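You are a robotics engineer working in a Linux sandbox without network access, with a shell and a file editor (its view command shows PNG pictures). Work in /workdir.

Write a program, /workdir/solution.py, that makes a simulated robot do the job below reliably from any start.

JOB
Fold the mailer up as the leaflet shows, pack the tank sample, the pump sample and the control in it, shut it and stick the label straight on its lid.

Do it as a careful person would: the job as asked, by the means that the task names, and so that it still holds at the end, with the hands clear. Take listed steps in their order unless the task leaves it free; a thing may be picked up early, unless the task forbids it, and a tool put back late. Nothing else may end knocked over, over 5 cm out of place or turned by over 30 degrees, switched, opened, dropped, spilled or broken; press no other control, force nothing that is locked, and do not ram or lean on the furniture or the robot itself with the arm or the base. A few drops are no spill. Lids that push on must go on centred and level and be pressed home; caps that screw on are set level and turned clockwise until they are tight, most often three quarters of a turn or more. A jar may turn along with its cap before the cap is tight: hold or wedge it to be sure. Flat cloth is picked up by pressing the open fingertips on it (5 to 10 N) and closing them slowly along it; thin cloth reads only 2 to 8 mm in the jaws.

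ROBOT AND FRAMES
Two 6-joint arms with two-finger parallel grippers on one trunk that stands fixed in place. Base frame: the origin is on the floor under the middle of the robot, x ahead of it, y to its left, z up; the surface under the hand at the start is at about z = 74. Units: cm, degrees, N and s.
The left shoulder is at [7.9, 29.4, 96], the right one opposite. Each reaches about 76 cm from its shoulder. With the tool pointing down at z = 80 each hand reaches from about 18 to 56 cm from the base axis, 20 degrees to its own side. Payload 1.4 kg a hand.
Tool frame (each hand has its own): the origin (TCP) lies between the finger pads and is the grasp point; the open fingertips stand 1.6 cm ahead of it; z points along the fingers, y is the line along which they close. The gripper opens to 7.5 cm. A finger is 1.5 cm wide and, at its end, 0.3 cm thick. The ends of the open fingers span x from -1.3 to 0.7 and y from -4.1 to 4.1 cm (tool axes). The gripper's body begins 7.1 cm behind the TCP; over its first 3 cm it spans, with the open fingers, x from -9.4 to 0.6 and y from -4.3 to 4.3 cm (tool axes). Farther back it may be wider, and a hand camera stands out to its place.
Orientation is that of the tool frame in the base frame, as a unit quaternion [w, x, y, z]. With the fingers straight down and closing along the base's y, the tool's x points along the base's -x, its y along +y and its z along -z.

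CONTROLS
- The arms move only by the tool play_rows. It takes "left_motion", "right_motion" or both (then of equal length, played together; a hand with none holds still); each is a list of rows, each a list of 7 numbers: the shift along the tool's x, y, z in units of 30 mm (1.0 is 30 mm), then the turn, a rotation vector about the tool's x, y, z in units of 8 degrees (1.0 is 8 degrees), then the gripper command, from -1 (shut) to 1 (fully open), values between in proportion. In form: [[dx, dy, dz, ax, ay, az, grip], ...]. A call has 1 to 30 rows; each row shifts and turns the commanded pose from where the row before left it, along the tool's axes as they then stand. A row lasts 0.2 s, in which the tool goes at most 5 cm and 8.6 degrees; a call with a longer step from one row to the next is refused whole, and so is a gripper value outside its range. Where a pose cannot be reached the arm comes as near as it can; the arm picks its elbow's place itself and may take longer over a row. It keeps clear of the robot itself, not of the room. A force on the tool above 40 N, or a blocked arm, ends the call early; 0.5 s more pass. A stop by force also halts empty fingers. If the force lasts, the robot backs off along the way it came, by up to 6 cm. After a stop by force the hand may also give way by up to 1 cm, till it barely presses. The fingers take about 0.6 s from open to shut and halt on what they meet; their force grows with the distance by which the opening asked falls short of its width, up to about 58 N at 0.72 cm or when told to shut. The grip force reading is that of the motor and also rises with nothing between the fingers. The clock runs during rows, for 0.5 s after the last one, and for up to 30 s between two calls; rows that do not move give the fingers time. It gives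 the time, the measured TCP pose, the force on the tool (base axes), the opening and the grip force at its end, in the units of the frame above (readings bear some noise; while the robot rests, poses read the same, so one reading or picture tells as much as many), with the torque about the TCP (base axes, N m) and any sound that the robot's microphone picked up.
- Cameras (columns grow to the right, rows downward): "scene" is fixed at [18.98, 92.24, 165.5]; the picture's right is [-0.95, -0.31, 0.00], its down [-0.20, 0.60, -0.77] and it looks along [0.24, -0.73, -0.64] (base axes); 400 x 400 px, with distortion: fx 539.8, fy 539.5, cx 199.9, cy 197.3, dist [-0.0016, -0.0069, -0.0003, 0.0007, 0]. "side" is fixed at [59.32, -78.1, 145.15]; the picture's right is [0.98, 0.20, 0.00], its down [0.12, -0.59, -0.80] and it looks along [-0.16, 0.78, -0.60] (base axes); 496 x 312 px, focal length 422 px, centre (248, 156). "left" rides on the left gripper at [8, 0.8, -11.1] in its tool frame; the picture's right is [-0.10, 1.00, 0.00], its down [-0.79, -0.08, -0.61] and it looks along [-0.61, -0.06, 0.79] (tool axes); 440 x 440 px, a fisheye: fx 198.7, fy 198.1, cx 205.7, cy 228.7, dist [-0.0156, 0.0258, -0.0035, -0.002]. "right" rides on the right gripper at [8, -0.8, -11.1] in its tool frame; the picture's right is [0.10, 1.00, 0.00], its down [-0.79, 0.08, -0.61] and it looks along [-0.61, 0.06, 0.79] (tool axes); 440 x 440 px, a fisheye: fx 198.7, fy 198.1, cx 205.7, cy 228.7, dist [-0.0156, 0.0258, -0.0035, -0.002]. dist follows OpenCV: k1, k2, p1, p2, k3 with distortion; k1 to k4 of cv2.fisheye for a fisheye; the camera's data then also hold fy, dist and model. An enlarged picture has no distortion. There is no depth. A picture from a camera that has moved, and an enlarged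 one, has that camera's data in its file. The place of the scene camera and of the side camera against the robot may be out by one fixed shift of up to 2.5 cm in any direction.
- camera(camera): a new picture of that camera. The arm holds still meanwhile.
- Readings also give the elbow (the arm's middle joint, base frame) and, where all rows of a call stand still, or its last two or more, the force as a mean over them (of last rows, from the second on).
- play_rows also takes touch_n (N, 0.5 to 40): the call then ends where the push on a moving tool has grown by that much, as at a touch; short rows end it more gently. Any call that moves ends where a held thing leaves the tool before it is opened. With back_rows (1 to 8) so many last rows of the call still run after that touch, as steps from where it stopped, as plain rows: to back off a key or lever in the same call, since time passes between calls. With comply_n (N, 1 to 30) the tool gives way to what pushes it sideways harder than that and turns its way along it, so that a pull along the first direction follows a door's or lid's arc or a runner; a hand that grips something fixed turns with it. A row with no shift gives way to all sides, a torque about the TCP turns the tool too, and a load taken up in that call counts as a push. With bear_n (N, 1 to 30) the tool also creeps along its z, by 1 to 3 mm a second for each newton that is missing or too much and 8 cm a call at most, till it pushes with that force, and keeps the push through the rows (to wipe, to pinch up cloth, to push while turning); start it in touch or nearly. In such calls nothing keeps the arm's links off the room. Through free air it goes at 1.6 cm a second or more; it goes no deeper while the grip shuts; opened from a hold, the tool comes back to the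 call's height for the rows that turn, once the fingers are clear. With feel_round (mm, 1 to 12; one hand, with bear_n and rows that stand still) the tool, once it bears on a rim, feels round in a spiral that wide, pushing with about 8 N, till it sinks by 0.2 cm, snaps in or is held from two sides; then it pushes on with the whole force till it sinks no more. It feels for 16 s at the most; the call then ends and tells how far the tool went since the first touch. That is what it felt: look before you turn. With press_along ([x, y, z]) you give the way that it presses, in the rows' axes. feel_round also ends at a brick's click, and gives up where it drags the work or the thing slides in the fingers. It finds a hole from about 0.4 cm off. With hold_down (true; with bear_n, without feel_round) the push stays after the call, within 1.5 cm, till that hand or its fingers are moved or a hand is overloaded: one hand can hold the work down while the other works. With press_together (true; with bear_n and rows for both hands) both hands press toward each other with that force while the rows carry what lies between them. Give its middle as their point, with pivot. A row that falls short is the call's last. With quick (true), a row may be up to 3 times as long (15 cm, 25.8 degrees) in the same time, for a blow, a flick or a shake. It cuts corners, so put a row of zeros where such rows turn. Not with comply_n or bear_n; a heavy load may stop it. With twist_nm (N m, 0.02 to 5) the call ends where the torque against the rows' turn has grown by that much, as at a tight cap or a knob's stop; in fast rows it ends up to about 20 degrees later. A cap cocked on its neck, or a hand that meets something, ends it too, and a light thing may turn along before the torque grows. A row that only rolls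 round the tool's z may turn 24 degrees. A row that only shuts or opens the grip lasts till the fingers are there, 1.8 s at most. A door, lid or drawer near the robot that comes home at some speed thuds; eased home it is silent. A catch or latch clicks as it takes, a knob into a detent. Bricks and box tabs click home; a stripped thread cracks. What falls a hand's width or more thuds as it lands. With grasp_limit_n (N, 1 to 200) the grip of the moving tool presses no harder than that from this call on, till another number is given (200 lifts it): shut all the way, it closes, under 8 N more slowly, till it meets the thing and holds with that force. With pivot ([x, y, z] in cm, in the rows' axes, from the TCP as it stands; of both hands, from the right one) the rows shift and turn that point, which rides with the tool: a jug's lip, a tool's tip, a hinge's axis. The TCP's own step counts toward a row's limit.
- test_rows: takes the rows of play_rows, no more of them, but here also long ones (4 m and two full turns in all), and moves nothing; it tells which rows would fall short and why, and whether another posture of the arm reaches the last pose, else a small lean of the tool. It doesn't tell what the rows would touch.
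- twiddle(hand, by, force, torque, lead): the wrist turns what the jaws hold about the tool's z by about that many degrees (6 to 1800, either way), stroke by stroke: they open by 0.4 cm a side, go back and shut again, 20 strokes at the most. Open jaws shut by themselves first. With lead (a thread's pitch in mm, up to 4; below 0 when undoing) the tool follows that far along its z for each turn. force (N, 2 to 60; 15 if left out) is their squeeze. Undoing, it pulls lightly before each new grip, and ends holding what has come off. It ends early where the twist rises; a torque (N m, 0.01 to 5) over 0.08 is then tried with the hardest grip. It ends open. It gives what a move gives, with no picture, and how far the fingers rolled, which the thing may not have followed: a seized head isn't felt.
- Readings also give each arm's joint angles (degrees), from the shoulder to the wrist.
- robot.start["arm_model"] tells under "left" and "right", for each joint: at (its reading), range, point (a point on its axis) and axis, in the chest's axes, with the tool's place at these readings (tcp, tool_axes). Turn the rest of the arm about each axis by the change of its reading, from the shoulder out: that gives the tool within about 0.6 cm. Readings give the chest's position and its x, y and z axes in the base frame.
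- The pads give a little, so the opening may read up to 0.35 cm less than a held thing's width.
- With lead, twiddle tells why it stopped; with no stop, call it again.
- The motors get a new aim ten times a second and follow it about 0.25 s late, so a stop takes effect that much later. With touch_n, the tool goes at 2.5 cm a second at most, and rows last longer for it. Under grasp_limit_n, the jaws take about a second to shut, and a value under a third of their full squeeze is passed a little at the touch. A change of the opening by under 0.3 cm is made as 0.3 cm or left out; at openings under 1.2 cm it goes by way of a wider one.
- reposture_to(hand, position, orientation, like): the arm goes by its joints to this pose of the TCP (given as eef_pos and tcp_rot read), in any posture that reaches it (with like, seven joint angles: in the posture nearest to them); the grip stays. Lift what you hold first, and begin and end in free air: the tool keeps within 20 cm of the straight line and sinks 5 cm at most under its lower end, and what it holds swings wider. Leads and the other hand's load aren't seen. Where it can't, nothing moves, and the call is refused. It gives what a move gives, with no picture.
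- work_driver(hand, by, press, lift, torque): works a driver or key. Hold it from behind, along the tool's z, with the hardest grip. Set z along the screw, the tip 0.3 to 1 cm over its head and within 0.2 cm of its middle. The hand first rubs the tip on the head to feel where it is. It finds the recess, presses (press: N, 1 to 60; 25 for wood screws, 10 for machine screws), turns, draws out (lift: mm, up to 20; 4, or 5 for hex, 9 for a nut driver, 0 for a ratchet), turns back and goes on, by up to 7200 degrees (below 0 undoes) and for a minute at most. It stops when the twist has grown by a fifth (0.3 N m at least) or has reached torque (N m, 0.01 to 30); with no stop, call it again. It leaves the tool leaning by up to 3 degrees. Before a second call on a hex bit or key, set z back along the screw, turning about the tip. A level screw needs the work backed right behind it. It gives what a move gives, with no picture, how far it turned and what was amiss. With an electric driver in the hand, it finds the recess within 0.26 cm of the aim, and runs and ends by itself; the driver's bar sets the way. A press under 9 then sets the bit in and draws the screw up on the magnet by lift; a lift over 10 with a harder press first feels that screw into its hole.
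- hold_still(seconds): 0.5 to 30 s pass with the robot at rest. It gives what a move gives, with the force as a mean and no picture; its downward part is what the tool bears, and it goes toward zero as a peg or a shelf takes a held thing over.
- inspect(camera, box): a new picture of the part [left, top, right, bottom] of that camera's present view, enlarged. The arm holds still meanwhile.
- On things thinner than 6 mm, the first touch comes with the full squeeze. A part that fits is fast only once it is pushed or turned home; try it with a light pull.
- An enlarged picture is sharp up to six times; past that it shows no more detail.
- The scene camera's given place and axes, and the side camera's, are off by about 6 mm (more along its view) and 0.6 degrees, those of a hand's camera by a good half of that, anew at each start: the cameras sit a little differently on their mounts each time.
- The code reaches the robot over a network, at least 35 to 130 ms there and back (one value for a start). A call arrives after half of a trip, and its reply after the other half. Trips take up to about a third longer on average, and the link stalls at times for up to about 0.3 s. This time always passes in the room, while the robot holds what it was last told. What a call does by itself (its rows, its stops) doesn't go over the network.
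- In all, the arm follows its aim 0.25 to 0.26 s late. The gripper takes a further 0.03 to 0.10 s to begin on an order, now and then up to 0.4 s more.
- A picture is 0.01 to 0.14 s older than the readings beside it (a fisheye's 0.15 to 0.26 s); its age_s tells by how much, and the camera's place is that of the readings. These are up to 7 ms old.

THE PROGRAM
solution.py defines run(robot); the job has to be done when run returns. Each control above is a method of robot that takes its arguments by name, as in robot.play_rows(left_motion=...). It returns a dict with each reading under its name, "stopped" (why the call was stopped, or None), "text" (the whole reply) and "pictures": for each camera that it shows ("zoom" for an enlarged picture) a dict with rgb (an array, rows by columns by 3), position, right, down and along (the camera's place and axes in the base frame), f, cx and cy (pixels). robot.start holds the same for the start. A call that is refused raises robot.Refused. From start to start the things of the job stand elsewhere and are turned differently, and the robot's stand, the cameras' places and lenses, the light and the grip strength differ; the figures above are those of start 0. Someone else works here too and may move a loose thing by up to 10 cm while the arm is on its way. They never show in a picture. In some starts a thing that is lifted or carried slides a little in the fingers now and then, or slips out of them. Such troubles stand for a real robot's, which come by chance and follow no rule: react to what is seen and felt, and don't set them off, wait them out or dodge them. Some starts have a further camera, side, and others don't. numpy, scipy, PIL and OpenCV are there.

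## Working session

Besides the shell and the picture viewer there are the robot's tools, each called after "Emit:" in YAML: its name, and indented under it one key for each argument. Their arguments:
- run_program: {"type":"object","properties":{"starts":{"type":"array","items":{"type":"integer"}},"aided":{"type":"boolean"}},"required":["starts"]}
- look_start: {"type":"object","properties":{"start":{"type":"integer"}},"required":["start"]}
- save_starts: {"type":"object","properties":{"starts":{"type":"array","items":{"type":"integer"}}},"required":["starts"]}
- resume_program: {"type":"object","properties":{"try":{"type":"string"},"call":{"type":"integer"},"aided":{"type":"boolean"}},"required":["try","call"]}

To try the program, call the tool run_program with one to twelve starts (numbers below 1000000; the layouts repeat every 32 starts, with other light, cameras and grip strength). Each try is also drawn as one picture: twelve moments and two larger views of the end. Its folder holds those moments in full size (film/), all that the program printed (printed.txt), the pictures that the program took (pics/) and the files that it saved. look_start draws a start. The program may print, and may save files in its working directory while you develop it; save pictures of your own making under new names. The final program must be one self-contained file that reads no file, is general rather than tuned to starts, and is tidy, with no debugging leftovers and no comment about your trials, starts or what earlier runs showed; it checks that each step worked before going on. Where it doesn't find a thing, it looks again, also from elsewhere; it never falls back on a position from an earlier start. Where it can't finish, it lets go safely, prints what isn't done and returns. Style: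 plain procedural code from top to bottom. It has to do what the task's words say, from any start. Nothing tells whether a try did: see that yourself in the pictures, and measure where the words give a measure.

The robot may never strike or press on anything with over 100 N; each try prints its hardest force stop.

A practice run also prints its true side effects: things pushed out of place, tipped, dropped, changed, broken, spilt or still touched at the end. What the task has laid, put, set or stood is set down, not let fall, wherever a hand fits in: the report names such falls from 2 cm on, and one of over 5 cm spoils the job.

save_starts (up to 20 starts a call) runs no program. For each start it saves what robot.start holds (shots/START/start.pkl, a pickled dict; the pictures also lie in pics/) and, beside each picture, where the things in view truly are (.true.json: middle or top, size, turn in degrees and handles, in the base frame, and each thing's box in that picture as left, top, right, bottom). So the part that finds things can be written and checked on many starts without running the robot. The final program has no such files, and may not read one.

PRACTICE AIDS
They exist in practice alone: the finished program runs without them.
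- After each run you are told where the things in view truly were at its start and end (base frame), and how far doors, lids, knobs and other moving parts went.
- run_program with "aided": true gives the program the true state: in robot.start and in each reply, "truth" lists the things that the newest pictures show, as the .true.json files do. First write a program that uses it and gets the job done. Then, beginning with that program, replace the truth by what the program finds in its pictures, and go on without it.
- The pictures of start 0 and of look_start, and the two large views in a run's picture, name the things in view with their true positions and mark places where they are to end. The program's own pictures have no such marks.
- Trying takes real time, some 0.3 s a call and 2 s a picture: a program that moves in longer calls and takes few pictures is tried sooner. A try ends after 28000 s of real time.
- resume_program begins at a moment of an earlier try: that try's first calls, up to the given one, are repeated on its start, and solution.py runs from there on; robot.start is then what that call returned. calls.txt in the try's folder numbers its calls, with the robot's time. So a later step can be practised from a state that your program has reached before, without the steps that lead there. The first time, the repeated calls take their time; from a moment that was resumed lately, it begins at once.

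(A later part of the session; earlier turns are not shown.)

Emit:
run_program:
  starts: [35,36,37,38,41,46,47,51,53,55,57,59]
  aided: true

```text
start 35: the program ran to its end; ended at 246 s after 171 calls; force stops 0; side effects: lab box on the floor; lab box lid is still touched; lab box left dust is still touched; picture: runs/115_start35/film.png
truly, at the start (base frame, cm): mailer middle [51.6, 11.6, 74.1], turned 130.0 degrees; tank sample middle [64.9, 35.4, 75.7], turned -137.0 degrees; mailer inside top [51.3, 11.3, 74.3], turned 130.0 degrees; pump sample middle [66.1, 22.7, 75.7], turned 79.0 degrees; control middle [60.1, 28.8, 75.7], turned 107.0 degrees; label middle [56.7, -26.4, 81.5], turned -109.0 degrees; mailer tuck flap middle [33.7, -3.6, 74.1], turned to -0.0 degrees (shut 90.0, open 0.0); mailer lid middle [39.4, 1.3, 74.1], turned to -0.0 degrees (shut 90.0, open 0.0); mailer right lid wing middle [33.1, 8.7, 74.1], turned to 0.0 degrees (shut 90.0, open 0.0); mailer left lid wing middle [45.8, -6.2, 74.1], turned to 0.0 degrees (shut 90.0, open 0.0); mailer back wall middle [45.4, 6.4, 74.1], turned to -0.0 degrees (shut 90.0, open 0.0); mailer right back ear middle [38.6, 14.6, 74.1], turned to 0.0 degrees (shut 90.0, open 0.0); mailer left back ear middle [52.5, -1.7, 74.1], turned to 0.0 degrees (shut 90.0, open 0.0); white lead middle [48.4, 49.0, 74.2]; mailer right outer wall middle [44.0, 20.5, 74.1], turned to -0.0 degrees (shut 90.0, open 0.0); mailer right wall top middle [41.9, 23.0, 74.1], turned to 0.0 degrees (shut 90.0, open 0.0)
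truly, at the end (base frame, cm): mailer middle [30.6, -2.0, 6.2], turned -68.0 degrees; tank sample middle [64.9, 35.4, 75.7], turned -137.0 degrees; mailer inside top [30.2, -2.2, 6.2], turned -68.0 degrees; pump sample middle [50.2, 33.5, 75.7], turned 80.0 degrees; control middle [60.1, 28.8, 75.7], turned 107.0 degrees; label middle [56.7, -26.4, 81.5], turned -109.0 degrees; white lead middle [48.4, 49.0, 74.2]; red lead middle [48.4, 61.0, 74.2]; white plug middle [60.4, 46.8, 74.6], turned -90.0 degrees; white plug middle [60.4, 51.2, 74.6], turned -90.0 degrees
truly, parts that move: mailer tuck flap turns from 90 (shut) to 0 (open) degrees: -0 at the start, -0 to 0.3 on the way, 0.3 at the end; mailer lid turns from 90 (shut) to 0 (open) degrees: -0 at the start, -0 to -0 on the way, 0 at the end; mailer right lid wing turns from 90 (shut) to 0 (open) degrees: 0 at the start, 0 to 0.5 on the way, 0.5 at the end; mailer left lid wing turns from 90 (shut) to 0 (open) degrees: 0 at the start, 0 to 0.3 on the way, 0.3 at the end; mailer back wall turns from 90 (shut) to 0 (open) degrees: -0 at the start, -1.7 to -0 on the way, -1.7 at the end; mailer right back ear turns from 90 (shut) to 0 (open) degrees: 0 at the start, 0 to 0.4 on the way, 0.4 at the end; mailer left back ear turns from 90 (shut) to 0 (open) degrees: 0 at the start, 0 to 0.4 on the way, 0.4 at the end; mailer right outer wall turns from 90 (shut) to 0 (open) degrees: -0 at the start, -0 to -0 on the way, 0 at the end
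lift_front_wall TROUBLE 142 lift_front_wall the mailer does not look as it should
lift_front_wall TROUBLE 154 lift_front_wall the mailer does not look as it should
lift_front_wall TROUBLE 166 lift_front_wall the mailer does not look as it should

start 36: the program ran to its end; ended at 189 s after 142 calls; force stops 0; side effects: none; picture: runs/115_start36/film.png
truly, at the start (base frame, cm): mailer middle [48.0, -4.9, 74.1], turned -124.0 degrees; tank sample middle [43.8, 19.0, 75.7], turned 101.0 degrees; mailer inside top [48.4, -5.1, 74.3], turned -124.0 degrees; pump sample middle [65.1, 29.9, 75.7], turned 41.0 degrees; control middle [54.7, 17.8, 75.7], turned -39.0 degrees; label middle [61.9, -31.1, 81.5], turned -90.0 degrees; mailer left front ear middle [47.4, 8.4, 74.1], turned to -0.0 degrees (shut 90.0, open 0.0); mailer front wall middle [41.4, -0.4, 74.1], turned to 0.0 degrees (shut 90.0, open 0.0); mailer left outer wall middle [54.5, 4.9, 74.1], turned to -0.0 degrees (shut 90.0, open 0.0); mailer left wall top middle [56.3, 7.6, 74.1], turned to -0.0 degrees (shut 90.0, open 0.0); mailer left inner wall middle [58.1, 10.2, 74.1], turned to -0.0 degrees (shut 90.0, open 0.0); mailer right front ear middle [35.5, -9.4, 74.1], turned to -0.0 degrees (shut 90.0, open 0.0); mailer right inner wall middle [38.0, -20.0, 74.1], turned to -0.0 degrees (shut 90.0, open 0.0); white lead middle [48.4, 49.0, 74.2]; mailer left back ear middle [60.6, -0.3, 74.1], turned to 0.0 degrees (shut 90.0, open 0.0); mailer right wall top middle [39.8, -17.4, 74.1], turned to -0.0 degrees (shut 90.0, open 0.0)
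truly, at the end (base frame, cm): mailer middle [23.2, -2.8, 13.8], turned -94.0 degrees; tank sample middle [55.2, 27.9, 75.7], turned 102.0 degrees; mailer inside top [23.1, -2.8, 14.2], turned -94.0 degrees; pump sample middle [65.1, 29.9, 75.7], turned 41.0 degrees; control middle [49.9, 27.8, 75.7], turned -20.0 degrees; label middle [61.9, -31.1, 81.5], turned -90.0 degrees; white lead middle [48.4, 49.0, 74.2]; red lead middle [48.4, 61.0, 74.2]; white plug middle [60.4, 46.8, 74.6], turned -90.0 degrees; white plug middle [60.4, 51.2, 74.6], turned -90.0 degrees
truly, parts that move: mailer left front ear turns from 90 (shut) to 0 (open) degrees: -0 at the start, -0 to 0.1 on the way, 0.1 at the end; mailer front wall turns from 90 (shut) to 0 (open) degrees: 0 at the start, 0 to 0.1 on the way, 0.1 at the end; mailer left outer wall turns from 90 (shut) to 0 (open) degrees: -0 at the start, -0 to -0 on the way, 0 at the end; mailer left wall top turns from 90 (shut) to 0 (open) degrees: -0 at the start, -0 to 0.6 on the way, 0.5 at the end; mailer left inner wall turns from 90 (shut) to 0 (open) degrees: -0 at the start, -0 to 0.1 on the way, 0.1 at the end; mailer right front ear turns from 90 (shut) to 0 (open) degrees: -0 at the start, -0 to 0.2 on the way, 0.2 at the end; mailer right inner wall turns from 90 (shut) to 0 (open) degrees: -0 at the start, -0 to -0 on the way, 0 at the end; mailer left back ear turns from 90 (shut) to 0 (open) degrees: 0 at the start, 0 to 0.3 on the way, 0.3 at the end
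lift_front_wall TROUBLE 111 lift_front_wall the mailer does not look as it should
lift_front_wall TROUBLE 124 lift_front_wall the mailer does not look as it should
lift_front_wall TROUBLE 137 lift_front_wall the mailer does not look as it should

start 37: the program ran to its end; ended at 172 s after 100 calls; force stops 0; side effects: none; picture: runs/115_start37/film.png
truly, at the start (base frame, cm): mailer middle [35.8, 17.1, 74.1], turned -102.0 degrees; tank sample middle [57.0, 31.7, 75.7], turned -164.0 degrees; mailer inside top [36.2, 17.1, 74.3], turned -102.0 degrees; pump sample middle [53.2, 43.6, 75.7], turned 166.0 degrees; control middle [50.4, 32.3, 75.7], turned -49.0 degrees; label middle [56.4, -17.3, 81.5], turned -91.0 degrees; mailer right inner wall middle [31.9, -0.6, 74.1], turned to -0.0 degrees (shut 90.0, open 0.0); mailer right wall top middle [32.5, 2.5, 74.1], turned to -0.0 degrees (shut 90.0, open 0.0); mailer right front ear middle [25.7, 8.4, 74.1], turned to -0.0 degrees (shut 90.0, open 0.0); mailer right outer wall middle [33.2, 5.7, 74.1], turned to -0.0 degrees (shut 90.0, open 0.0); mailer right back ear middle [41.2, 5.0, 74.1], turned to 0.0 degrees (shut 90.0, open 0.0); white lead middle [38.4, 59.0, 74.2]; mailer front wall middle [27.9, 18.9, 74.1], turned to 0.0 degrees (shut 90.0, open 0.0); red lead middle [38.4, 71.0, 74.2]; mailer back wall middle [43.6, 15.4, 74.1], turned to -0.0 degrees (shut 90.0, open 0.0); mailer right lid wing middle [49.3, 4.1, 74.1], turned to 0.0 degrees (shut 90.0, open 0.0)
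truly, at the end (base frame, cm): mailer middle [35.8, 17.1, 74.1], turned -102.0 degrees; tank sample middle [57.0, 31.7, 75.7], turned -164.0 degrees; mailer inside top [36.2, 17.1, 74.3], turned -102.0 degrees; pump sample middle [53.2, 43.6, 75.7], turned 166.0 degrees; control middle [50.4, 32.3, 75.7], turned -49.0 degrees; label middle [56.4, -17.3, 81.5], turned -91.0 degrees; mailer left front ear middle [30.4, 29.3, 74.1], turned to -0.0 degrees (shut 90.0, open 0.0); white lead middle [38.4, 59.0, 74.2]; mailer left inner wall middle [39.7, 34.9, 74.1], turned to -0.0 degrees (shut 90.0, open 0.0); mailer left wall top middle [39.0, 31.8, 74.1], turned to -0.0 degrees (shut 90.0, open 0.0); red lead middle [38.4, 71.0, 74.2]; mailer left outer wall middle [38.3, 28.6, 74.1], turned to -0.0 degrees (shut 90.0, open 0.0); mailer front wall middle [27.9, 18.9, 74.1], turned to 0.0 degrees (shut 90.0, open 0.0)
truly, parts that move: mailer right inner wall turns from 90 (shut) to 0 (open) degrees: -0 at the start, -0 to -0 on the way, -0 at the end; mailer right wall top turns from 90 (shut) to 0 (open) degrees: -0 at the start, -0 to -0 on the way, -0 at the end; mailer right front ear turns from 90 (shut) to 0 (open) degrees: -0 at the start, -0 to -0 on the way, -0 at the end; mailer right outer wall turns from 90 (shut) to 0 (open) degrees: -0 at the start, -0 to -0 on the way, -0 at the end; mailer right back ear turns from 90 (shut) to 0 (open) degrees: 0 at the start, 0 to 0 on the way, 0 at the end; mailer front wall turns from 90 (shut) to 0 (open) degrees: 0 at the start, 0 to 0 on the way, 0 at the end; mailer back wall turns from 90 (shut) to 0 (open) degrees: -0 at the start, -0 to -0 on the way, -0 at the end; mailer right lid wing turns from 90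 (shut) to 0 (open) degrees: 0 at the start, 0 to 0 on the way, 0 at the end
calibrate_on_blank TROUBLE 33 calibrate_on_blank the blank did not lie still
calibrate_on_blank TROUBLE 66 calibrate_on_blank the blank did not lie still
calibrate_on_blank TROUBLE 99 calibrate_on_blank the blank did not lie still

start 38: the program ran to its end; ended at 820 s after 576 calls; force stops 0; side effects: lab box on the floor; picture: runs/115_start38/film.png
truly, at the start (base frame, cm): mailer middle [40.6, 0.7, 74.1], turned -109.0 degrees; tank sample middle [51.2, 33.7, 75.7], turned 10.0 degrees; mailer inside top [41.0, 0.5, 74.3], turned -109.0 degrees; pump sample middle [72.1, 21.6, 75.7], turned -64.0 degrees; control middle [38.3, 25.3, 75.7], turned -142.0 degrees; label middle [53.0, -24.7, 81.5], turned -93.0 degrees; mailer left front ear middle [36.6, 13.4, 74.1], turned to -0.0 degrees (shut 90.0, open 0.0); mailer left inner wall middle [46.5, 17.8, 74.1], turned to -0.0 degrees (shut 90.0, open 0.0); mailer left wall top middle [45.5, 14.8, 74.1], turned to -0.0 degrees (shut 90.0, open 0.0); mailer left outer wall middle [44.4, 11.8, 74.1], turned to -0.0 degrees (shut 90.0, open 0.0); mailer front wall middle [33.0, 3.3, 74.1], turned to 0.0 degrees (shut 90.0, open 0.0); mailer left back ear middle [51.6, 8.2, 74.1], turned to 0.0 degrees (shut 90.0, open 0.0); mailer back wall middle [48.2, -2.0, 74.1], turned to -0.0 degrees (shut 90.0, open 0.0); white lead middle [38.4, 54.0, 74.2]; mailer right inner wall middle [34.7, -16.5, 74.1], turned to -0.0 degrees (shut 90.0, open 0.0); mailer left lid wing middle [58.9, 4.7, 74.1], turned to 0.0 degrees (shut 90.0, open 0.0)
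truly, at the end (base frame, cm): mailer inside top [31.4, 9.4, 0.3], turned -86.0 degrees; label middle [48.5, -10.0, 74.0], turned -156.0 degrees; white lead middle [38.4, 54.0, 74.2]; white plug middle [50.4, 51.8, 74.6], turned -90.0 degrees; red lead middle [38.4, 66.0, 74.2]; white plug middle [50.4, 56.2, 74.6], turned -90.0 degrees; red plug middle [50.4, 63.8, 74.6], turned -90.0 degrees; red plug middle [50.4, 68.2, 74.6], turned -90.0 degrees
truly, parts that move: mailer left front ear turns from 90 (shut) to 0 (open) degrees: -0 at the start, -17.8 to 148.5 on the way, 89.4 at the end; mailer left inner wall turns from 90 (shut) to 0 (open) degrees: -0 at the start, -0.1 to 99.5 on the way, 91.2 at the end; mailer left wall top turns from 90 (shut) to 0 (open) degrees: -0 at the start, -0 to 98.5 on the way, 88 at the end; mailer left outer wall turns from 90 (shut) to 0 (open) degrees: -0 at the start, -0 to 90.4 on the way, 89.5 at the end; mailer front wall turns from 90 (shut) to 0 (open) degrees: 0 at the start, 0 to 144.5 on the way, 89.2 at the end; mailer left back ear turns from 90 (shut) to 0 (open) degrees: 0 at the start, -4.5 to 133.8 on the way, 89.4 at the end; mailer back wall turns from 90 (shut) to 0 (open) degrees: -0 at the start, -2.2 to 130.9 on the way, 91.2 at the end; mailer right inner wall turns from 90 (shut) to 0 (open) degrees: -0 at the start, -0.1 to 100.9 on the way, 95.1 at the end
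fold_right_side TROUBLE 228 fold_right_side the right side wall did not click home
shut_lid TROUBLE 466 shut_lid the mailer does not look as it should
shut_lid TROUBLE 551 shut_lid the lid does not stay shut
shut_lid TROUBLE 568 shut_lid the right hand was stopped (stopped in row 7 (right hand): the arm was blocked (hand on something outside); th

start 41: the program ran to its end; ended at 402 s after 276 calls; force stops 2, the hardest at 51 N; side effects: none; picture: runs/115_start41/film.png
truly, at the start (base frame, cm): mailer middle [44.3, 2.7, 74.1], turned -104.0 degrees; tank sample middle [34.1, 21.5, 75.7], turned 125.0 degrees; mailer inside top [44.7, 2.6, 74.3], turned -104.0 degrees; pump sample middle [33.8, 37.8, 75.7], turned 143.0 degrees; control middle [44.3, 29.1, 75.7], turned 30.0 degrees; label middle [43.0, -27.8, 81.5], turned -58.0 degrees; mailer right front ear middle [34.0, -5.9, 74.1], turned to -0.0 degrees (shut 90.0, open 0.0); mailer left front ear middle [39.2, 15.0, 74.1], turned to -0.0 degrees (shut 90.0, open 0.0); mailer right wall top middle [40.7, -11.9, 74.1], turned to -0.0 degrees (shut 90.0, open 0.0); mailer right outer wall middle [41.5, -8.7, 74.1], turned to -0.0 degrees (shut 90.0, open 0.0); mailer front wall middle [36.5, 4.6, 74.1], turned to 0.0 degrees (shut 90.0, open 0.0); mailer right inner wall middle [40.0, -14.9, 74.1], turned to -0.0 degrees (shut 90.0, open 0.0); mailer left outer wall middle [47.1, 14.1, 74.1], turned to -0.0 degrees (shut 90.0, open 0.0); mailer left wall top middle [47.9, 17.2, 74.1], turned to -0.0 degrees (shut 90.0, open 0.0); mailer left inner wall middle [48.6, 20.3, 74.1], turned to -0.0 degrees (shut 90.0, open 0.0); mailer right back ear middle [49.4, -9.6, 74.1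], turned to 0.0 degrees (shut 90.0, open 0.0)
truly, at the end (base frame, cm): mailer middle [34.8, 13.5, 74.1], turned -70.0 degrees; tank sample middle [66.3, 19.7, 75.7], turned 68.0 degrees; mailer inside top [35.2, 13.7, 74.3], turned -70.0 degrees; pump sample middle [63.5, 22.2, 75.7], turned 159.0 degrees; control middle [59.2, 28.2, 75.7], turned 42.0 degrees; label middle [43.0, -27.8, 81.5], turned -58.0 degrees; label feeder middle [46.7, -25.5, 77.7], turned -58.0 degrees; mailer left inner wall middle [28.5, 30.5, 74.2], turned to -0.1 degrees (shut 90.0, open 0.0); white lead middle [38.4, 54.0, 74.2]; mailer left wall top middle [29.6, 27.6, 74.2], turned to 0.4 degrees (shut 90.0, open 0.0); mailer left front ear middle [25.1, 21.3, 76.6], turned to -10.1 degrees (shut 90.0, open 0.0); red lead middle [38.4, 66.0, 74.2]; mailer left lid wing middle [39.3, 25.6, 84.5], turned to 0.1 degrees (shut 90.0, open 0.0); mailer left outer wall middle [30.7, 24.5, 74.2], turned to 0.2 degrees (shut 90.0, open 0.0); mailer left back ear middle [36.7, 25.7, 76.8], turned to 0.6 degrees (shut 90.0, open 0.0); white plug middle [50.4, 51.8, 74.6], turned -90.0 degrees
truly, parts that move: mailer right front ear turns from 90 (shut) to 0 (open) degrees: -0 at the start, -30.1 to 0.2 on the way, -10.1 at the end; mailer left front ear turns from 90 (shut) to 0 (open) degrees: -0 at the start, -30.1 to 0.1 on the way, -10.1 at the end; mailer right wall top turns from 90 (shut) to 0 (open) degrees: -0 at the start, -0.1 to 11.4 on the way, 0.9 at the end; mailer right outer wall turns from 90 (shut) to 0 (open) degrees: -0 at the start, -0 to 2.6 on the way, 0.1 at the end; mailer front wall turns from 90 (shut) to 0 (open) degrees: 0 at the start, 0 to 149.2 on the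 way, 71.6 at the end; mailer right inner wall turns from 90 (shut) to 0 (open) degrees: -0 at the start, -0.1 to 8.7 on the way, 1.2 at the end; mailer left outer wall turns from 90 (shut) to 0 (open) degrees: -0 at the start, -0 to 1.2 on the way, 0.2 at the end; mailer left wall top turns from 90 (shut) to 0 (open) degrees: -0 at the start, -0 to 0.5 on the way, 0.4 at the end
stand_front_wall TROUBLE 220 stand_front_wall the right hand was stopped (stopped in row 10 (right hand): the force on the tool passed its limit at 51 N (th
stand_front_wall TROUBLE 240 stand_front_wall the right hand was stopped (stopped in row 27 (right hand): the force on the tool passed its limit at 40 N (th
stand_front_wall TROUBLE 267 stand_front_wall the mailer does not look as it should

start 46: the program ran to its end; ended at 1143 s after 714 calls; force stops 0; side effects: none; picture: runs/115_start46/film.png
truly, at the start (base frame, cm): mailer middle [51.2, 4.2, 74.1], turned 103.0 degrees; tank sample middle [65.4, 19.6, 75.7], turned -145.0 degrees; mailer inside top [50.8, 4.1, 74.3], turned 103.0 degrees; pump sample middle [49.3, 33.0, 75.7], turned -36.0 degrees; control middle [36.1, 22.5, 75.7], turned -6.0 degrees; label middle [38.0, -27.8, 81.5], turned -77.0 degrees; mailer right back ear middle [41.1, 12.9, 74.1], turned to 0.0 degrees (shut 90.0, open 0.0); mailer right lid wing middle [33.4, 10.2, 74.1], turned to 0.0 degrees (shut 90.0, open 0.0); mailer right inner wall middle [47.1, 21.9, 74.1], turned to -0.0 degrees (shut 90.0, open 0.0); mailer right wall top middle [47.8, 18.8, 74.1], turned to -0.0 degrees (shut 90.0, open 0.0); mailer right outer wall middle [48.5, 15.7, 74.1], turned to -0.0 degrees (shut 90.0, open 0.0); mailer tuck flap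 middle [28.3, -1.0, 74.1], turned to 0.0 degrees (shut 90.0, open 0.0); mailer lid middle [35.6, 0.6, 74.1], turned to -0.0 degrees (shut 90.0, open 0.0); mailer back wall middle [43.3, 2.4, 74.1], turned to -0.0 degrees (shut 90.0, open 0.0); mailer left lid wing middle [37.8, -8.9, 74.1], turned to 0.0 degrees (shut 90.0, open 0.0); mailer right front ear middle [56.5, 16.5, 74.1], turned to -0.0 degrees (shut 90.0, open 0.0)
truly, at the end (base frame, cm): mailer middle [42.3, -1.9, 74.1], turned -94.0 degrees; label middle [38.0, -27.8, 81.5], turned -77.0 degrees; white lead middle [38.4, 54.0, 74.2]; white plug middle [50.4, 51.8, 74.6], turned -90.0 degrees; white plug middle [50.4, 56.2, 74.6], turned -90.0 degrees; red lead middle [38.4, 66.0, 74.2]; mailer left wall top middle [42.9, 6.6, 80.0], turned to 82.5 degrees (shut 90.0, open 0.0); red plug middle [50.4, 63.8, 74.6], turned -90.0 degrees; mailer left outer wall middle [42.9, 7.0, 77.1], turned to 89.6 degrees (shut 90.0, open 0.0); mailer left inner wall middle [42.9, 6.2, 77.2], turned to 96.7 degrees (shut 90.0, open 0.0); mailer left lid wing middle [42.9, 5.3, 77.7], turned to 103.3 degrees (shut 90.0, open 0.0); red plug middle [50.4, 68.2, 74.6], turned -90.0 degrees
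truly, parts that move: mailer right back ear turns from 90 (shut) to 0 (open) degrees: 0 at the start, 0 to 138.3 on the way, 89.4 at the end; mailer right lid wing turns from 90 (shut) to 0 (open) degrees: 0 at the start, 0 to 154.9 on the way, 90.9 at the end; mailer right inner wall turns from 90 (shut) to 0 (open) degrees: -0 at the start, -0 to 99.9 on the way, 91.8 at the end; mailer right wall top turns from 90 (shut) to 0 (open) degrees: -0 at the start, -0 to 96.4 on the way, 87.5 at the end; mailer right outer wall turns from 90 (shut) to 0 (open) degrees: -0 at the start, -0 to 90.4 on the way, 89.5 at the end; mailer tuck flap turns from 90 (shut) to 0 (open) degrees: 0 at the start, -3.1 to 118.5 on the way, 88 at the end; mailer lid turns from 90 (shut) to 0 (open) degrees: -0 at the start, -2.2 to 91.5 on the way, 91.5 at the end; mailer back wall turns from 90 (shut) to 0 (open) degrees: -0 at the start, -1.3 to 130 on the way, 91.1 at the end
lift_front_wall TROUBLE 131 drag_blank the left and the right hand was stopped (stopped in row 10 (right hand): the arm was blocked (hand on somethin
shut_lid TROUBLE 621 shut_lid the lid does not stay shut
shut_lid TROUBLE 657 shut_lid the left hand missed the wing
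shut_lid TROUBLE 698 shut_lid the left hand missed the wing

start 47: the program ran to its end; ended at 268 s after 202 calls; force stops 0; side effects: lab box flap is still touched; picture: runs/115_start47/film.png
truly, at the start (base frame, cm): mailer middle [45.7, 1.9, 74.1], turned 137.0 degrees; tank sample middle [70.3, 19.6, 75.7], turned -100.0 degrees; mailer inside top [45.4, 1.6, 74.3], turned 137.0 degrees; pump sample middle [58.8, 23.3, 75.7], turned -12.0 degrees; control middle [49.0, 36.2, 75.7], turned 74.0 degrees; label middle [43.2, -32.4, 81.5], turned -83.0 degrees; mailer right inner wall middle [32.5, 14.3, 74.1], turned to 0.0 degrees (shut 90.0, open 0.0); mailer right wall top middle [34.8, 12.1, 74.1], turned to 0.0 degrees (shut 90.0, open 0.0); mailer right outer wall middle [37.1, 9.9, 74.1], turned to -0.0 degrees (shut 90.0, open 0.0); mailer right front ear middle [43.3, 15.0, 74.1], turned to -0.0 degrees (shut 90.0, open 0.0); mailer right back ear middle [32.4, 3.5, 74.1], turned to 0.0 degrees (shut 90.0, open 0.0); label feeder middle [47.5, -31.9, 77.7], turned -83.0 degrees; mailer right lid wing middle [27.6, -3.0, 74.1], turned to 0.0 degrees (shut 90.0, open 0.0); mailer front wall middle [51.2, 7.7, 74.1], turned to 0.0 degrees (shut 90.0, open 0.0); mailer back wall middle [40.1, -4.0, 74.1], turned to -0.0 degrees (shut 90.0, open 0.0); mailer tuck flap middle [29.6, -15.2, 74.1], turned to -0.0 degrees (shut 90.0, open 0.0)
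truly, at the end (base frame, cm): mailer middle [18.7, -11.1, 9.3], turned -121.0 degrees; tank sample middle [70.3, 19.6, 75.7], turned -100.0 degrees; mailer inside top [18.4, -10.9, 9.5], turned -121.0 degrees; pump sample middle [58.8, 23.3, 75.7], turned -12.0 degrees; control middle [49.0, 36.2, 75.7], turned 74.0 degrees; label middle [43.2, -32.4, 81.5], turned -83.0 degrees; white lead middle [43.4, 49.0, 74.2]; red lead middle [43.4, 61.0, 74.2]; label feeder middle [47.5, -31.9, 77.7], turned -83.0 degrees; white plug middle [55.4, 46.8, 74.6], turned -90.0 degrees; white plug middle [55.4, 51.2, 74.6], turned -90.0 degrees; red plug middle [55.4, 58.8, 74.6], turned -90.0 degrees; red plug middle [55.4, 63.2, 74.6], turned -90.0 degrees
truly, parts that move: mailer right inner wall turns from 90 (shut) to 0 (open) degrees: 0 at the start, 0 to 0 on the way, -0 at the end; mailer right wall top turns from 90 (shut) to 0 (open) degrees: 0 at the start, 0 to 0.6 on the way, 0 at the end; mailer right outer wall turns from 90 (shut) to 0 (open) degrees: -0 at the start, -4.6 to 0.1 on the way, 0.1 at the end; mailer right front ear turns from 90 (shut) to 0 (open) degrees: -0 at the start, -0 to 0.1 on the way, 0.1 at the end; mailer right back ear turns from 90 (shut) to 0 (open) degrees: 0 at the start, 0 to 0.4 on the way, 0.4 at the end; mailer right lid wing turns from 90 (shut) to 0 (open) degrees: 0 at the start, 0 to 0.3 on the way, 0.3 at the end; mailer front wall turns from 90 (shut) to 0 (open) degrees: 0 at the start, 0 to 0.2 on the way, 0.1 at the end; mailer back wall turns from 90 (shut) to 0 (open) degrees: -0 at the start, -1.7 to -0 on the way, -1.7 at the end
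lift_front_wall TROUBLE 171 lift_front_wall the mailer does not look as it should
lift_front_wall TROUBLE 184 lift_front_wall the mailer does not look as it should
lift_front_wall TROUBLE 197 lift_front_wall the mailer does not look as it should

start 51: the program ran to its end; ended at 381 s after 275 calls; force stops 0; side effects: none; picture: runs/115_start51/film.png
truly, at the start (base frame, cm): mailer middle [41.7, 11.8, 74.1], turned -86.0 degrees; tank sample middle [40.5, 40.3, 75.7], turned 20.0 degrees; mailer inside top [42.1, 11.8, 74.3], turned -86.0 degrees; pump sample middle [62.9, 40.2, 75.7], turned 179.0 degrees; control middle [68.8, 27.4, 75.7], turned 73.0 degrees; label middle [43.5, -22.2, 81.5], turned -102.0 degrees; mailer right front ear middle [34.6, 0.5, 74.1], turned to -0.0 degrees (shut 90.0, open 0.0); mailer left front ear middle [33.0, 21.9, 74.1], turned to -0.0 degrees (shut 90.0, open 0.0); mailer left inner wall middle [40.3, 29.9, 74.1], turned to -0.0 degrees (shut 90.0, open 0.0); mailer left wall top middle [40.5, 26.8, 74.1], turned to -0.0 degrees (shut 90.0, open 0.0); mailer left outer wall middle [40.8, 23.5, 74.1], turned to -0.0 degrees (shut 90.0, open 0.0); mailer front wall middle [33.7, 11.2, 74.1], turned to 0.0 degrees (shut 90.0, open 0.0); mailer right outer wall middle [42.6, 0.1, 74.1], turned to -0.0 degrees (shut 90.0, open 0.0); mailer right wall top middle [42.8, -3.1, 74.1], turned to -0.0 degrees (shut 90.0, open 0.0); mailer right inner wall middle [43.1, -6.3, 74.1], turned to -0.0 degrees (shut 90.0, open 0.0); mailer left back ear middle [48.7, 23.1, 74.1], turned to 0.0 degrees (shut 90.0, open 0.0)
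truly, at the end (base frame, cm): mailer middle [35.0, 8.1, 74.1], turned -89.0 degrees; tank sample middle [40.5, 40.3, 75.7], turned 20.0 degrees; mailer inside top [35.4, 8.2, 74.3], turned -89.0 degrees; pump sample middle [62.9, 40.2, 75.7], turned 179.0 degrees; control middle [68.8, 27.4, 75.7], turned 73.0 degrees; label middle [43.5, -22.2, 81.5], turned -102.0 degrees; label feeder middle [47.7, -23.1, 77.7], turned -102.0 degrees; mailer right inner wall middle [35.2, -10.0, 74.3], turned to 1.0 degrees (shut 90.0, open 0.0); white lead middle [43.4, 59.0, 74.2]; mailer left inner wall middle [34.8, 26.3, 74.2], turned to -0.1 degrees (shut 90.0, open 0.0); mailer right wall top middle [35.2, -6.8, 74.2], turned to 0.9 degrees (shut 90.0, open 0.0); mailer left front ear middle [29.1, 18.8, 76.9], turned to -11.1 degrees (shut 90.0, open 0.0); mailer right front ear middle [29.4, -2.6, 76.9], turned to -11.1 degrees (shut 90.0, open 0.0); mailer left wall top middle [34.8, 23.1, 74.2], turned to 0.3 degrees (shut 90.0, open 0.0); mailer right outer wall middle [35.2, -3.6, 74.2], turned to 0.1 degrees (shut 90.0, open 0.0); red lead middle [43.4, 71.0, 74.2]
truly, parts that move: mailer right front ear turns from 90 (shut) to 0 (open) degrees: -0 at the start, -26.3 to 0.2 on the way, -11.1 at the end; mailer left front ear turns from 90 (shut) to 0 (open) degrees: -0 at the start, -26.3 to 0.1 on the way, -11.1 at the end; mailer left inner wall turns from 90 (shut) to 0 (open) degrees: -0 at the start, -0.1 to -0 on the way, -0.1 at the end; mailer left wall top turns from 90 (shut) to 0 (open) degrees: -0 at the start, -0 to 0.7 on the way, 0.3 at the end; mailer left outer wall turns from 90 (shut) to 0 (open) degrees: -0 at the start, -0.2 to 2.7 on the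 way, 0.5 at the end; mailer front wall turns from 90 (shut) to 0 (open) degrees: 0 at the start, 0 to 147.7 on the way, 87 at the end; mailer right outer wall turns from 90 (shut) to 0 (open) degrees: -0 at the start, -0 to 2.6 on the way, 0.1 at the end; mailer right wall top turns from 90 (shut) to 0 (open) degrees: -0 at the start, -0 to 11 on the way, 0.9 at the end
fold_right_ears TROUBLE 234 fold_right_ears the mailer does not look as it should
fold_right_ears TROUBLE 254 fold_right_ears the left hand shut on nothing
fold_right_ears TROUBLE 270 fold_right_ears the left hand shut on nothing

start 53: the program ran to its end; ended at 1000 s after 675 calls; force stops 1, the hardest at 40 N; side effects: none; picture: runs/115_start53/film.png
truly, at the start (base frame, cm): mailer middle [48.2, 7.9, 74.1], turned 140.0 degrees; tank sample middle [47.3, 39.2, 75.7], turned 32.0 degrees; mailer inside top [47.9, 7.6, 74.3], turned 140.0 degrees; pump sample middle [63.9, 26.1, 75.7], turned 95.0 degrees; control middle [37.2, 34.9, 75.7], turned 149.0 degrees; label middle [40.7, -23.8, 81.5], turned -76.0 degrees; mailer right inner wall middle [34.2, 19.4, 74.1], turned to -0.0 degrees (shut 90.0, open 0.0); mailer right front ear middle [44.9, 20.8, 74.1], turned to -0.0 degrees (shut 90.0, open 0.0); mailer right wall top middle [36.6, 17.4, 74.1], turned to -0.0 degrees (shut 90.0, open 0.0); mailer right outer wall middle [39.1, 15.3, 74.1], turned to -0.0 degrees (shut 90.0, open 0.0); label feeder middle [44.9, -22.7, 77.7], turned -76.0 degrees; white lead middle [38.4, 54.0, 74.2]; white plug middle [50.4, 51.8, 74.6], turned -90.0 degrees; mailer right back ear middle [34.9, 8.6, 74.1], turned to 0.0 degrees (shut 90.0, open 0.0); mailer front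 wall middle [53.3, 14.1, 74.1], turned to 0.0 degrees (shut 90.0, open 0.0); white plug middle [50.4, 56.2, 74.6], turned -90.0 degrees
truly, at the end (base frame, cm): mailer middle [42.3, 1.0, 74.1], turned -91.0 degrees; tank sample middle [42.1, -3.3, 76.0], turned -36.0 degrees; mailer inside top [42.7, 1.0, 74.3], turned -91.0 degrees; pump sample middle [42.2, 1.2, 76.0], turned 29.0 degrees; control middle [42.5, 5.4, 76.0], turned 83.0 degrees; label middle [40.7, -23.8, 81.5], turned -76.0 degrees; white lead middle [38.4, 54.0, 74.2]; label feeder middle [44.9, -22.7, 77.7], turned -76.0 degrees; white plug middle [50.4, 51.8, 74.6], turned -90.0 degrees; white plug middle [50.4, 56.2, 74.6], turned -90.0 degrees; red lead middle [38.4, 66.0, 74.2]; mailer left wall top middle [42.5, 9.5, 80.0], turned to 85.3 degrees (shut 90.0, open 0.0); mailer left front ear middle [39.5, 9.6, 76.9], turned to 89.4 degrees (shut 90.0, open 0.0); mailer left outer wall middle [42.5, 9.8, 77.1], turned to 89.5 degrees (shut 90.0, open 0.0); mailer left inner wall middle [42.5, 9.1, 77.2], turned to 94.0 degrees (shut 90.0, open 0.0); mailer right wall top middle [42.1, -7.5, 79.9], turned to 91.5 degrees (shut 90.0, open 0.0)
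truly, parts that move: mailer right inner wall turns from 90 (shut) to 0 (open) degrees: -0 at the start, -37.4 to 101.1 on the way, 87.8 at the end; mailer right front ear turns from 90 (shut) to 0 (open) degrees: -0 at the start, -28.3 to 144.3 on the way, 89.4 at the end; mailer right wall top turns from 90 (shut) to 0 (open) degrees: -0 at the start, -20.4 to 96.4 on the way, 91.5 at the end; mailer right outer wall turns from 90 (shut) to 0 (open) degrees: -0 at the start, -2.2 to 90.9 on the way, 89.5 at the end; mailer right back ear turns from 90 (shut) to 0 (open) degrees: 0 at the start, -0.8 to 135.2 on the way, 89.4 at the end; mailer front wall turns from 90 (shut) to 0 (open) degrees: 0 at the start, 0 to 148.8 on the way, 89.3 at the end; mailer tuck flap turns from 90 (shut) to 0 (open) degrees: -0 at the start, -3.1 to 117.3 on the way, 88 at the end; mailer back wall turns from 90 (shut) to 0 (open) degrees: -0 at the start, -0.7 to 130.2 on the way, 91.1 at the end
lift_front_wall TROUBLE 138 pry_front_wall the right hand was stopped (stopped in row 12 (right hand): the force on the tool passed its limit at 40 N (th
fold_right_side TROUBLE 260 fold_right_side the right side wall did not click home
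fold_right_side TROUBLE 297 fold_right_side the right side wall did not click home
stick_label TROUBLE 613 stick_label the label is not in the right hand
stick_label TROUBLE 639 stick_label the label is not in the right hand
stick_label TROUBLE 665 stick_label the label is not in the right hand

start 55: the program ran to its end; ended at 941 s after 617 calls; force stops 0; side effects: none; picture: runs/115_start55/film.png
truly, at the start (base frame, cm): mailer middle [38.3, 15.9, 74.1], turned -87.0 degrees; tank sample middle [40.0, 43.7, 75.7], turned 158.0 degrees; mailer inside top [38.7, 16.0, 74.3], turned -87.0 degrees; pump sample middle [51.2, 35.6, 75.7], turned -152.0 degrees; control middle [62.3, 35.5, 75.7], turned 77.0 degrees; label middle [44.0, -20.7, 81.5], turned -87.0 degrees; mailer left inner wall middle [37.2, 34.0, 74.1], turned to -0.0 degrees (shut 90.0, open 0.0); mailer right front ear middle [31.0, 4.7, 74.1], turned to -0.0 degrees (shut 90.0, open 0.0); mailer left wall top middle [37.4, 30.9, 74.1], turned to -0.0 degrees (shut 90.0, open 0.0); mailer left front ear middle [29.7, 26.2, 74.1], turned to -0.0 degrees (shut 90.0, open 0.0); mailer left outer wall middle [37.6, 27.7, 74.1], turned to -0.0 degrees (shut 90.0, open 0.0); mailer right wall top middle [39.2, 1.0, 74.1], turned to -0.0 degrees (shut 90.0, open 0.0); mailer right outer wall middle [39.0, 4.2, 74.1], turned to -0.0 degrees (shut 90.0, open 0.0); mailer right inner wall middle [39.4, -2.2, 74.1], turned to -0.0 degrees (shut 90.0, open 0.0); mailer front wall middle [30.3, 15.5, 74.1], turned to 0.0 degrees (shut 90.0, open 0.0); mailer left back ear middle [45.5, 27.1, 74.1], turned to 0.0 degrees (shut 90.0, open 0.0)
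truly, at the end (base frame, cm): mailer middle [40.5, -1.3, 74.1], turned -85.0 degrees; tank sample middle [40.6, -5.5, 76.0], turned 84.0 degrees; mailer inside top [40.9, -1.3, 74.3], turned -85.0 degrees; pump sample middle [40.5, -1.4, 76.0], turned 133.0 degrees; control middle [40.3, 2.8, 76.0], turned 14.0 degrees; label middle [44.0, -20.6, 81.5], turned -87.0 degrees; label feeder middle [48.3, -20.4, 77.7], turned -87.0 degrees; white lead middle [38.4, 59.0, 74.2]; mailer right wall top middle [41.2, -9.8, 79.9], turned to 91.3 degrees (shut 90.0, open 0.0); mailer right front ear middle [38.3, -10.1, 76.9], turned to 89.4 degrees (shut 90.0, open 0.0); mailer right outer wall middle [41.2, -10.2, 77.1], turned to 89.5 degrees (shut 90.0, open 0.0); mailer right inner wall middle [41.2, -9.4, 77.1], turned to 88.0 degrees (shut 90.0, open 0.0); mailer right lid wing middle [41.2, -9.0, 77.6], turned to 88.9 degrees (shut 90.0, open 0.0); mailer right back ear middle [44.0, -9.6, 76.9], turned to 89.4 degrees (shut 90.0, open 0.0); red lead middle [38.4, 71.0, 74.2]; mailer front wall middle [35.3, -1.8, 77.0], turned to 89.3 degrees (shut 90.0, open 0.0)
truly, parts that move: mailer left inner wall turns from 90 (shut) to 0 (open) degrees: -0 at the start, -0 to 101.5 on the way, 91.9 at the end; mailer right front ear turns from 90 (shut) to 0 (open) degrees: -0 at the start, -50.7 to 144.9 on the way, 89.4 at the end; mailer left wall top turns from 90 (shut) to 0 (open) degrees: -0 at the start, -0 to 98.5 on the way, 87.4 at the end; mailer left front ear turns from 90 (shut) to 0 (open) degrees: -0 at the start, -50.7 to 148.8 on the way, 89.4 at the end; mailer left outer wall turns from 90 (shut) to 0 (open) degrees: -0 at the start, -0 to 90.4 on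 the way, 89.5 at the end; mailer right wall top turns from 90 (shut) to 0 (open) degrees: -0 at the start, -0 to 98.3 on the way, 91.3 at the end; mailer right outer wall turns from 90 (shut) to 0 (open) degrees: -0 at the start, -0 to 90.4 on the way, 89.5 at the end; mailer right inner wall turns from 90 (shut) to 0 (open) degrees: -0 at the start, -0.1 to 100.1 on the way, 88 at the end
raise_back_wall TROUBLE 174 raise_back_wall the left hand missed the back wall
shut_lid TROUBLE 524 shut_lid the lid does not stay shut
shut_lid TROUBLE 561 shut_lid the left hand missed the wing
shut_lid TROUBLE 604 shut_lid the left hand missed the wing

start 57: the program ran to its end; ended at 745 s after 455 calls; force stops 0; side effects: none; picture: runs/115_start57/film.png
truly, at the start (base frame, cm): mailer middle [37.0, -4.3, 74.1], turned -31.0 degrees; tank sample middle [48.6, 33.8, 75.7], turned -163.0 degrees; mailer inside top [37.2, -4.0, 74.3], turned -31.0 degrees; pump sample middle [41.5, 27.1, 75.7], turned -75.0 degrees; control middle [29.0, 16.2, 75.7], turned -64.0 degrees; label middle [44.5, -27.5, 81.5], turned -123.0 degrees; mailer left lid wing middle [36.8, 14.4, 74.1], turned to 0.0 degrees (shut 90.0, open 0.0); mailer left back ear middle [31.8, 8.0, 74.1], turned to 0.0 degrees (shut 90.0, open 0.0); mailer tuck flap middle [49.0, 15.8, 74.1], turned to -0.0 degrees (shut 90.0, open 0.0); mailer lid middle [45.2, 9.4, 74.1], turned to -0.0 degrees (shut 90.0, open 0.0); mailer left front ear middle [23.7, -5.6, 74.1], turned to -0.0 degrees (shut 90.0, open 0.0); mailer front wall middle [32.9, -11.2, 74.1], turned to 0.0 degrees (shut 90.0, open 0.0); mailer left inner wall middle [21.4, 5.0, 74.1], turned to -0.0 degrees (shut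 90.0, open 0.0); mailer left wall top middle [24.1, 3.4, 74.1], turned to -0.0 degrees (shut 90.0, open 0.0); mailer left outer wall middle [26.9, 1.7, 74.1], turned to -0.0 degrees (shut 90.0, open 0.0); mailer back wall middle [41.2, 2.6, 74.1], turned to -0.0 degrees (shut 90.0, open 0.0)
truly, at the end (base frame, cm): mailer middle [40.6, -7.8, 74.1], turned -88.0 degrees; tank sample middle [48.7, 25.5, 75.7], turned -165.0 degrees; mailer inside top [41.0, -7.8, 74.3], turned -88.0 degrees; pump sample middle [60.4, 21.8, 75.7], turned -74.0 degrees; control middle [54.4, 27.6, 75.7], turned -124.0 degrees; label middle [44.5, -27.5, 81.5], turned -123.0 degrees; mailer right inner wall middle [41.0, -19.8, 79.5], turned to 72.7 degrees (shut 90.0, open 0.0); mailer right wall top middle [41.1, -21.8, 77.4], turned to 36.5 degrees (shut 90.0, open 0.0); label feeder middle [48.1, -29.8, 77.7], turned -123.0 degrees; mailer right front ear middle [37.9, -16.7, 77.0], turned to 82.0 degrees (shut 90.0, open 0.0); mailer right outer wall middle [41.0, -19.1, 75.6], turned to 29.9 degrees (shut 90.0, open 0.0); mailer right lid wing middle [50.1, -17.2, 84.2], turned to -1.2 degrees (shut 90.0, open 0.0); mailer right back ear middle [45.0, -16.5, 77.5], turned to 79.3 degrees (shut 90.0, open 0.0); white lead middle [33.4, 49.0, 74.2]; mailer front wall middle [35.4, -8.0, 77.0], turned to 88.0 degrees (shut 90.0, open 0.0); red lead middle [33.4, 61.0, 74.2]
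truly, parts that move: mailer left lid wing turns from 90 (shut) to 0 (open) degrees: 0 at the start, -4.8 to 13.6 on the way, 3.1 at the end; mailer left back ear turns from 90 (shut) to 0 (open) degrees: 0 at the start, -8.3 to 147.4 on the way, 72.4 at the end; mailer tuck flap turns from 90 (shut) to 0 (open) degrees: -0 at the start, -0 to 0.4 on the way, 0.3 at the end; mailer lid turns from 90 (shut) to 0 (open) degrees: -0 at the start, -4.9 to 4.8 on the way, -0.1 at the end; mailer left front ear turns from 90 (shut) to 0 (open) degrees: -0 at the start, -27.8 to 146.5 on the way, 84.1 at the end; mailer front wall turns from 90 (shut) to 0 (open) degrees: 0 at the start, 0 to 148.5 on the way, 88 at the end; mailer left inner wall turns from 90 (shut) to 0 (open) degrees: -0 at the start, -0 to 27.6 on the way, 13.2 at the end; mailer left wall top turns from 90 (shut) to 0 (open) degrees: -0 at the start, -0.1 to 154.1 on the way, 91.2 at the end
lift_front_wall TROUBLE 96 pry_front_wall the right hand was stopped (stopped in row 8 (right hand): the arm was blocked (arm near the robot's body); th
fold_right_side TROUBLE 289 fold_right_side the right side wall did not click home
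fold_right_side TROUBLE 311 fold_right_side the right hand shut on nothing
fold_left_side TROUBLE 413 fold_left_side the left side wall did not click home
fold_left_side TROUBLE 433 fold_left_side the right hand shut on nothing
fold_left_side TROUBLE 450 fold_left_side the right hand shut on nothing

start 59: the program ran to its end; ended at 1123 s after 725 calls; force stops 1, the hardest at 40 N; side effects: none; picture: runs/115_start59/film.png
truly, at the start (base frame, cm): mailer middle [44.8, -5.5, 74.1], turned -36.0 degrees; tank sample middle [53.3, 24.6, 75.7], turned -141.0 degrees; mailer inside top [45.0, -5.2, 74.3], turned -36.0 degrees; pump sample middle [35.6, 17.8, 75.7], turned 147.0 degrees; control middle [27.4, 28.3, 75.7], turned 97.0 degrees; label middle [33.6, -24.3, 81.5], turned -105.0 degrees; mailer left front ear middle [31.4, -5.6, 74.1], turned to -0.0 degrees (shut 90.0, open 0.0); mailer left wall top middle [32.6, 3.3, 74.1], turned to -0.0 degrees (shut 90.0, open 0.0); mailer left inner wall middle [30.1, 5.1, 74.1], turned to -0.0 degrees (shut 90.0, open 0.0); mailer left outer wall middle [35.2, 1.4, 74.1], turned to -0.0 degrees (shut 90.0, open 0.0); mailer left lid wing middle [46.2, 13.2, 74.1], turned to 0.0 degrees (shut 90.0, open 0.0); mailer left back ear middle [40.7, 7.2, 74.1], turned to 0.0 degrees (shut 90.0, open 0.0); mailer front wall middle [40.1, -12.0, 74.1], turned to 0.0 degrees (shut 90.0, open 0.0); label feeder middle [37.8, -25.4, 77.7], turned -105.0 degrees; mailer lid middle [54.1, 7.4, 74.1], turned to -0.0 degrees (shut 90.0, open 0.0); mailer back wall middle [49.5, 1.0, 74.1], turned to -0.0 degrees (shut 90.0, open 0.0)
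truly, at the end (base frame, cm): label middle [39.8, -2.8, 79.9], turned -93.0 degrees; white lead middle [33.4, 54.0, 74.2]; white plug middle [45.4, 51.8, 74.6], turned -90.0 degrees; white plug middle [45.4, 56.2, 74.6], turned -90.0 degrees; red lead middle [33.4, 66.0, 74.2]; red plug middle [45.4, 63.8, 74.6], turned -90.0 degrees; mailer left wall top middle [40.6, 7.6, 80.0], turned to 80.7 degrees (shut 90.0, open 0.0); mailer left outer wall middle [40.6, 7.9, 77.1], turned to 89.6 degrees (shut 90.0, open 0.0); mailer left inner wall middle [40.6, 7.2, 77.2], turned to 98.5 degrees (shut 90.0, open 0.0); mailer left lid wing middle [40.6, 6.3, 77.7], turned to 103.2 degrees (shut 90.0, open 0.0); red plug middle [45.4, 68.2, 74.6], turned -90.0 degrees
truly, parts that move: mailer left front ear turns from 90 (shut) to 0 (open) degrees: -0 at the start, -30.1 to 145.9 on the way, 89.4 at the end; mailer left wall top turns from 90 (shut) to 0 (open) degrees: -0 at the start, -0 to 98.3 on the way, 80.7 at the end; mailer left inner wall turns from 90 (shut) to 0 (open) degrees: -0 at the start, -0.1 to 111.7 on the way, 98.5 at the end; mailer left outer wall turns from 90 (shut) to 0 (open) degrees: -0 at the start, -0 to 90.4 on the way, 89.6 at the end; mailer left lid wing turns from 90 (shut) to 0 (open) degrees: 0 at the start, -0.5 to 172 on the way, 103.2 at the end; mailer left back ear turns from 90 (shut) to 0 (open) degrees: 0 at the start, -0.8 to 139.3 on the way, 89.4 at the end; mailer front wall turns from 90 (shut) to 0 (open) degrees: 0 at the start, 0 to 149.3 on the way, 89.3 at the end; mailer lid turns from 90 (shut) to 0 (open) degrees: -0 at the start, -2.6 to 91.5 on the way, 91.5 at the end
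lift_front_wall TROUBLE 214 pry_front_wall the right hand was stopped (stopped in row 12 (right hand): the force on the tool passed its limit at 40 N (th
fold_right_side TROUBLE 350 fold_right_side the right side wall did not click home
fold_right_side TROUBLE 385 fold_right_side the right side wall did not click home
stick_label == end call 725 t=1123 wall=3274
```

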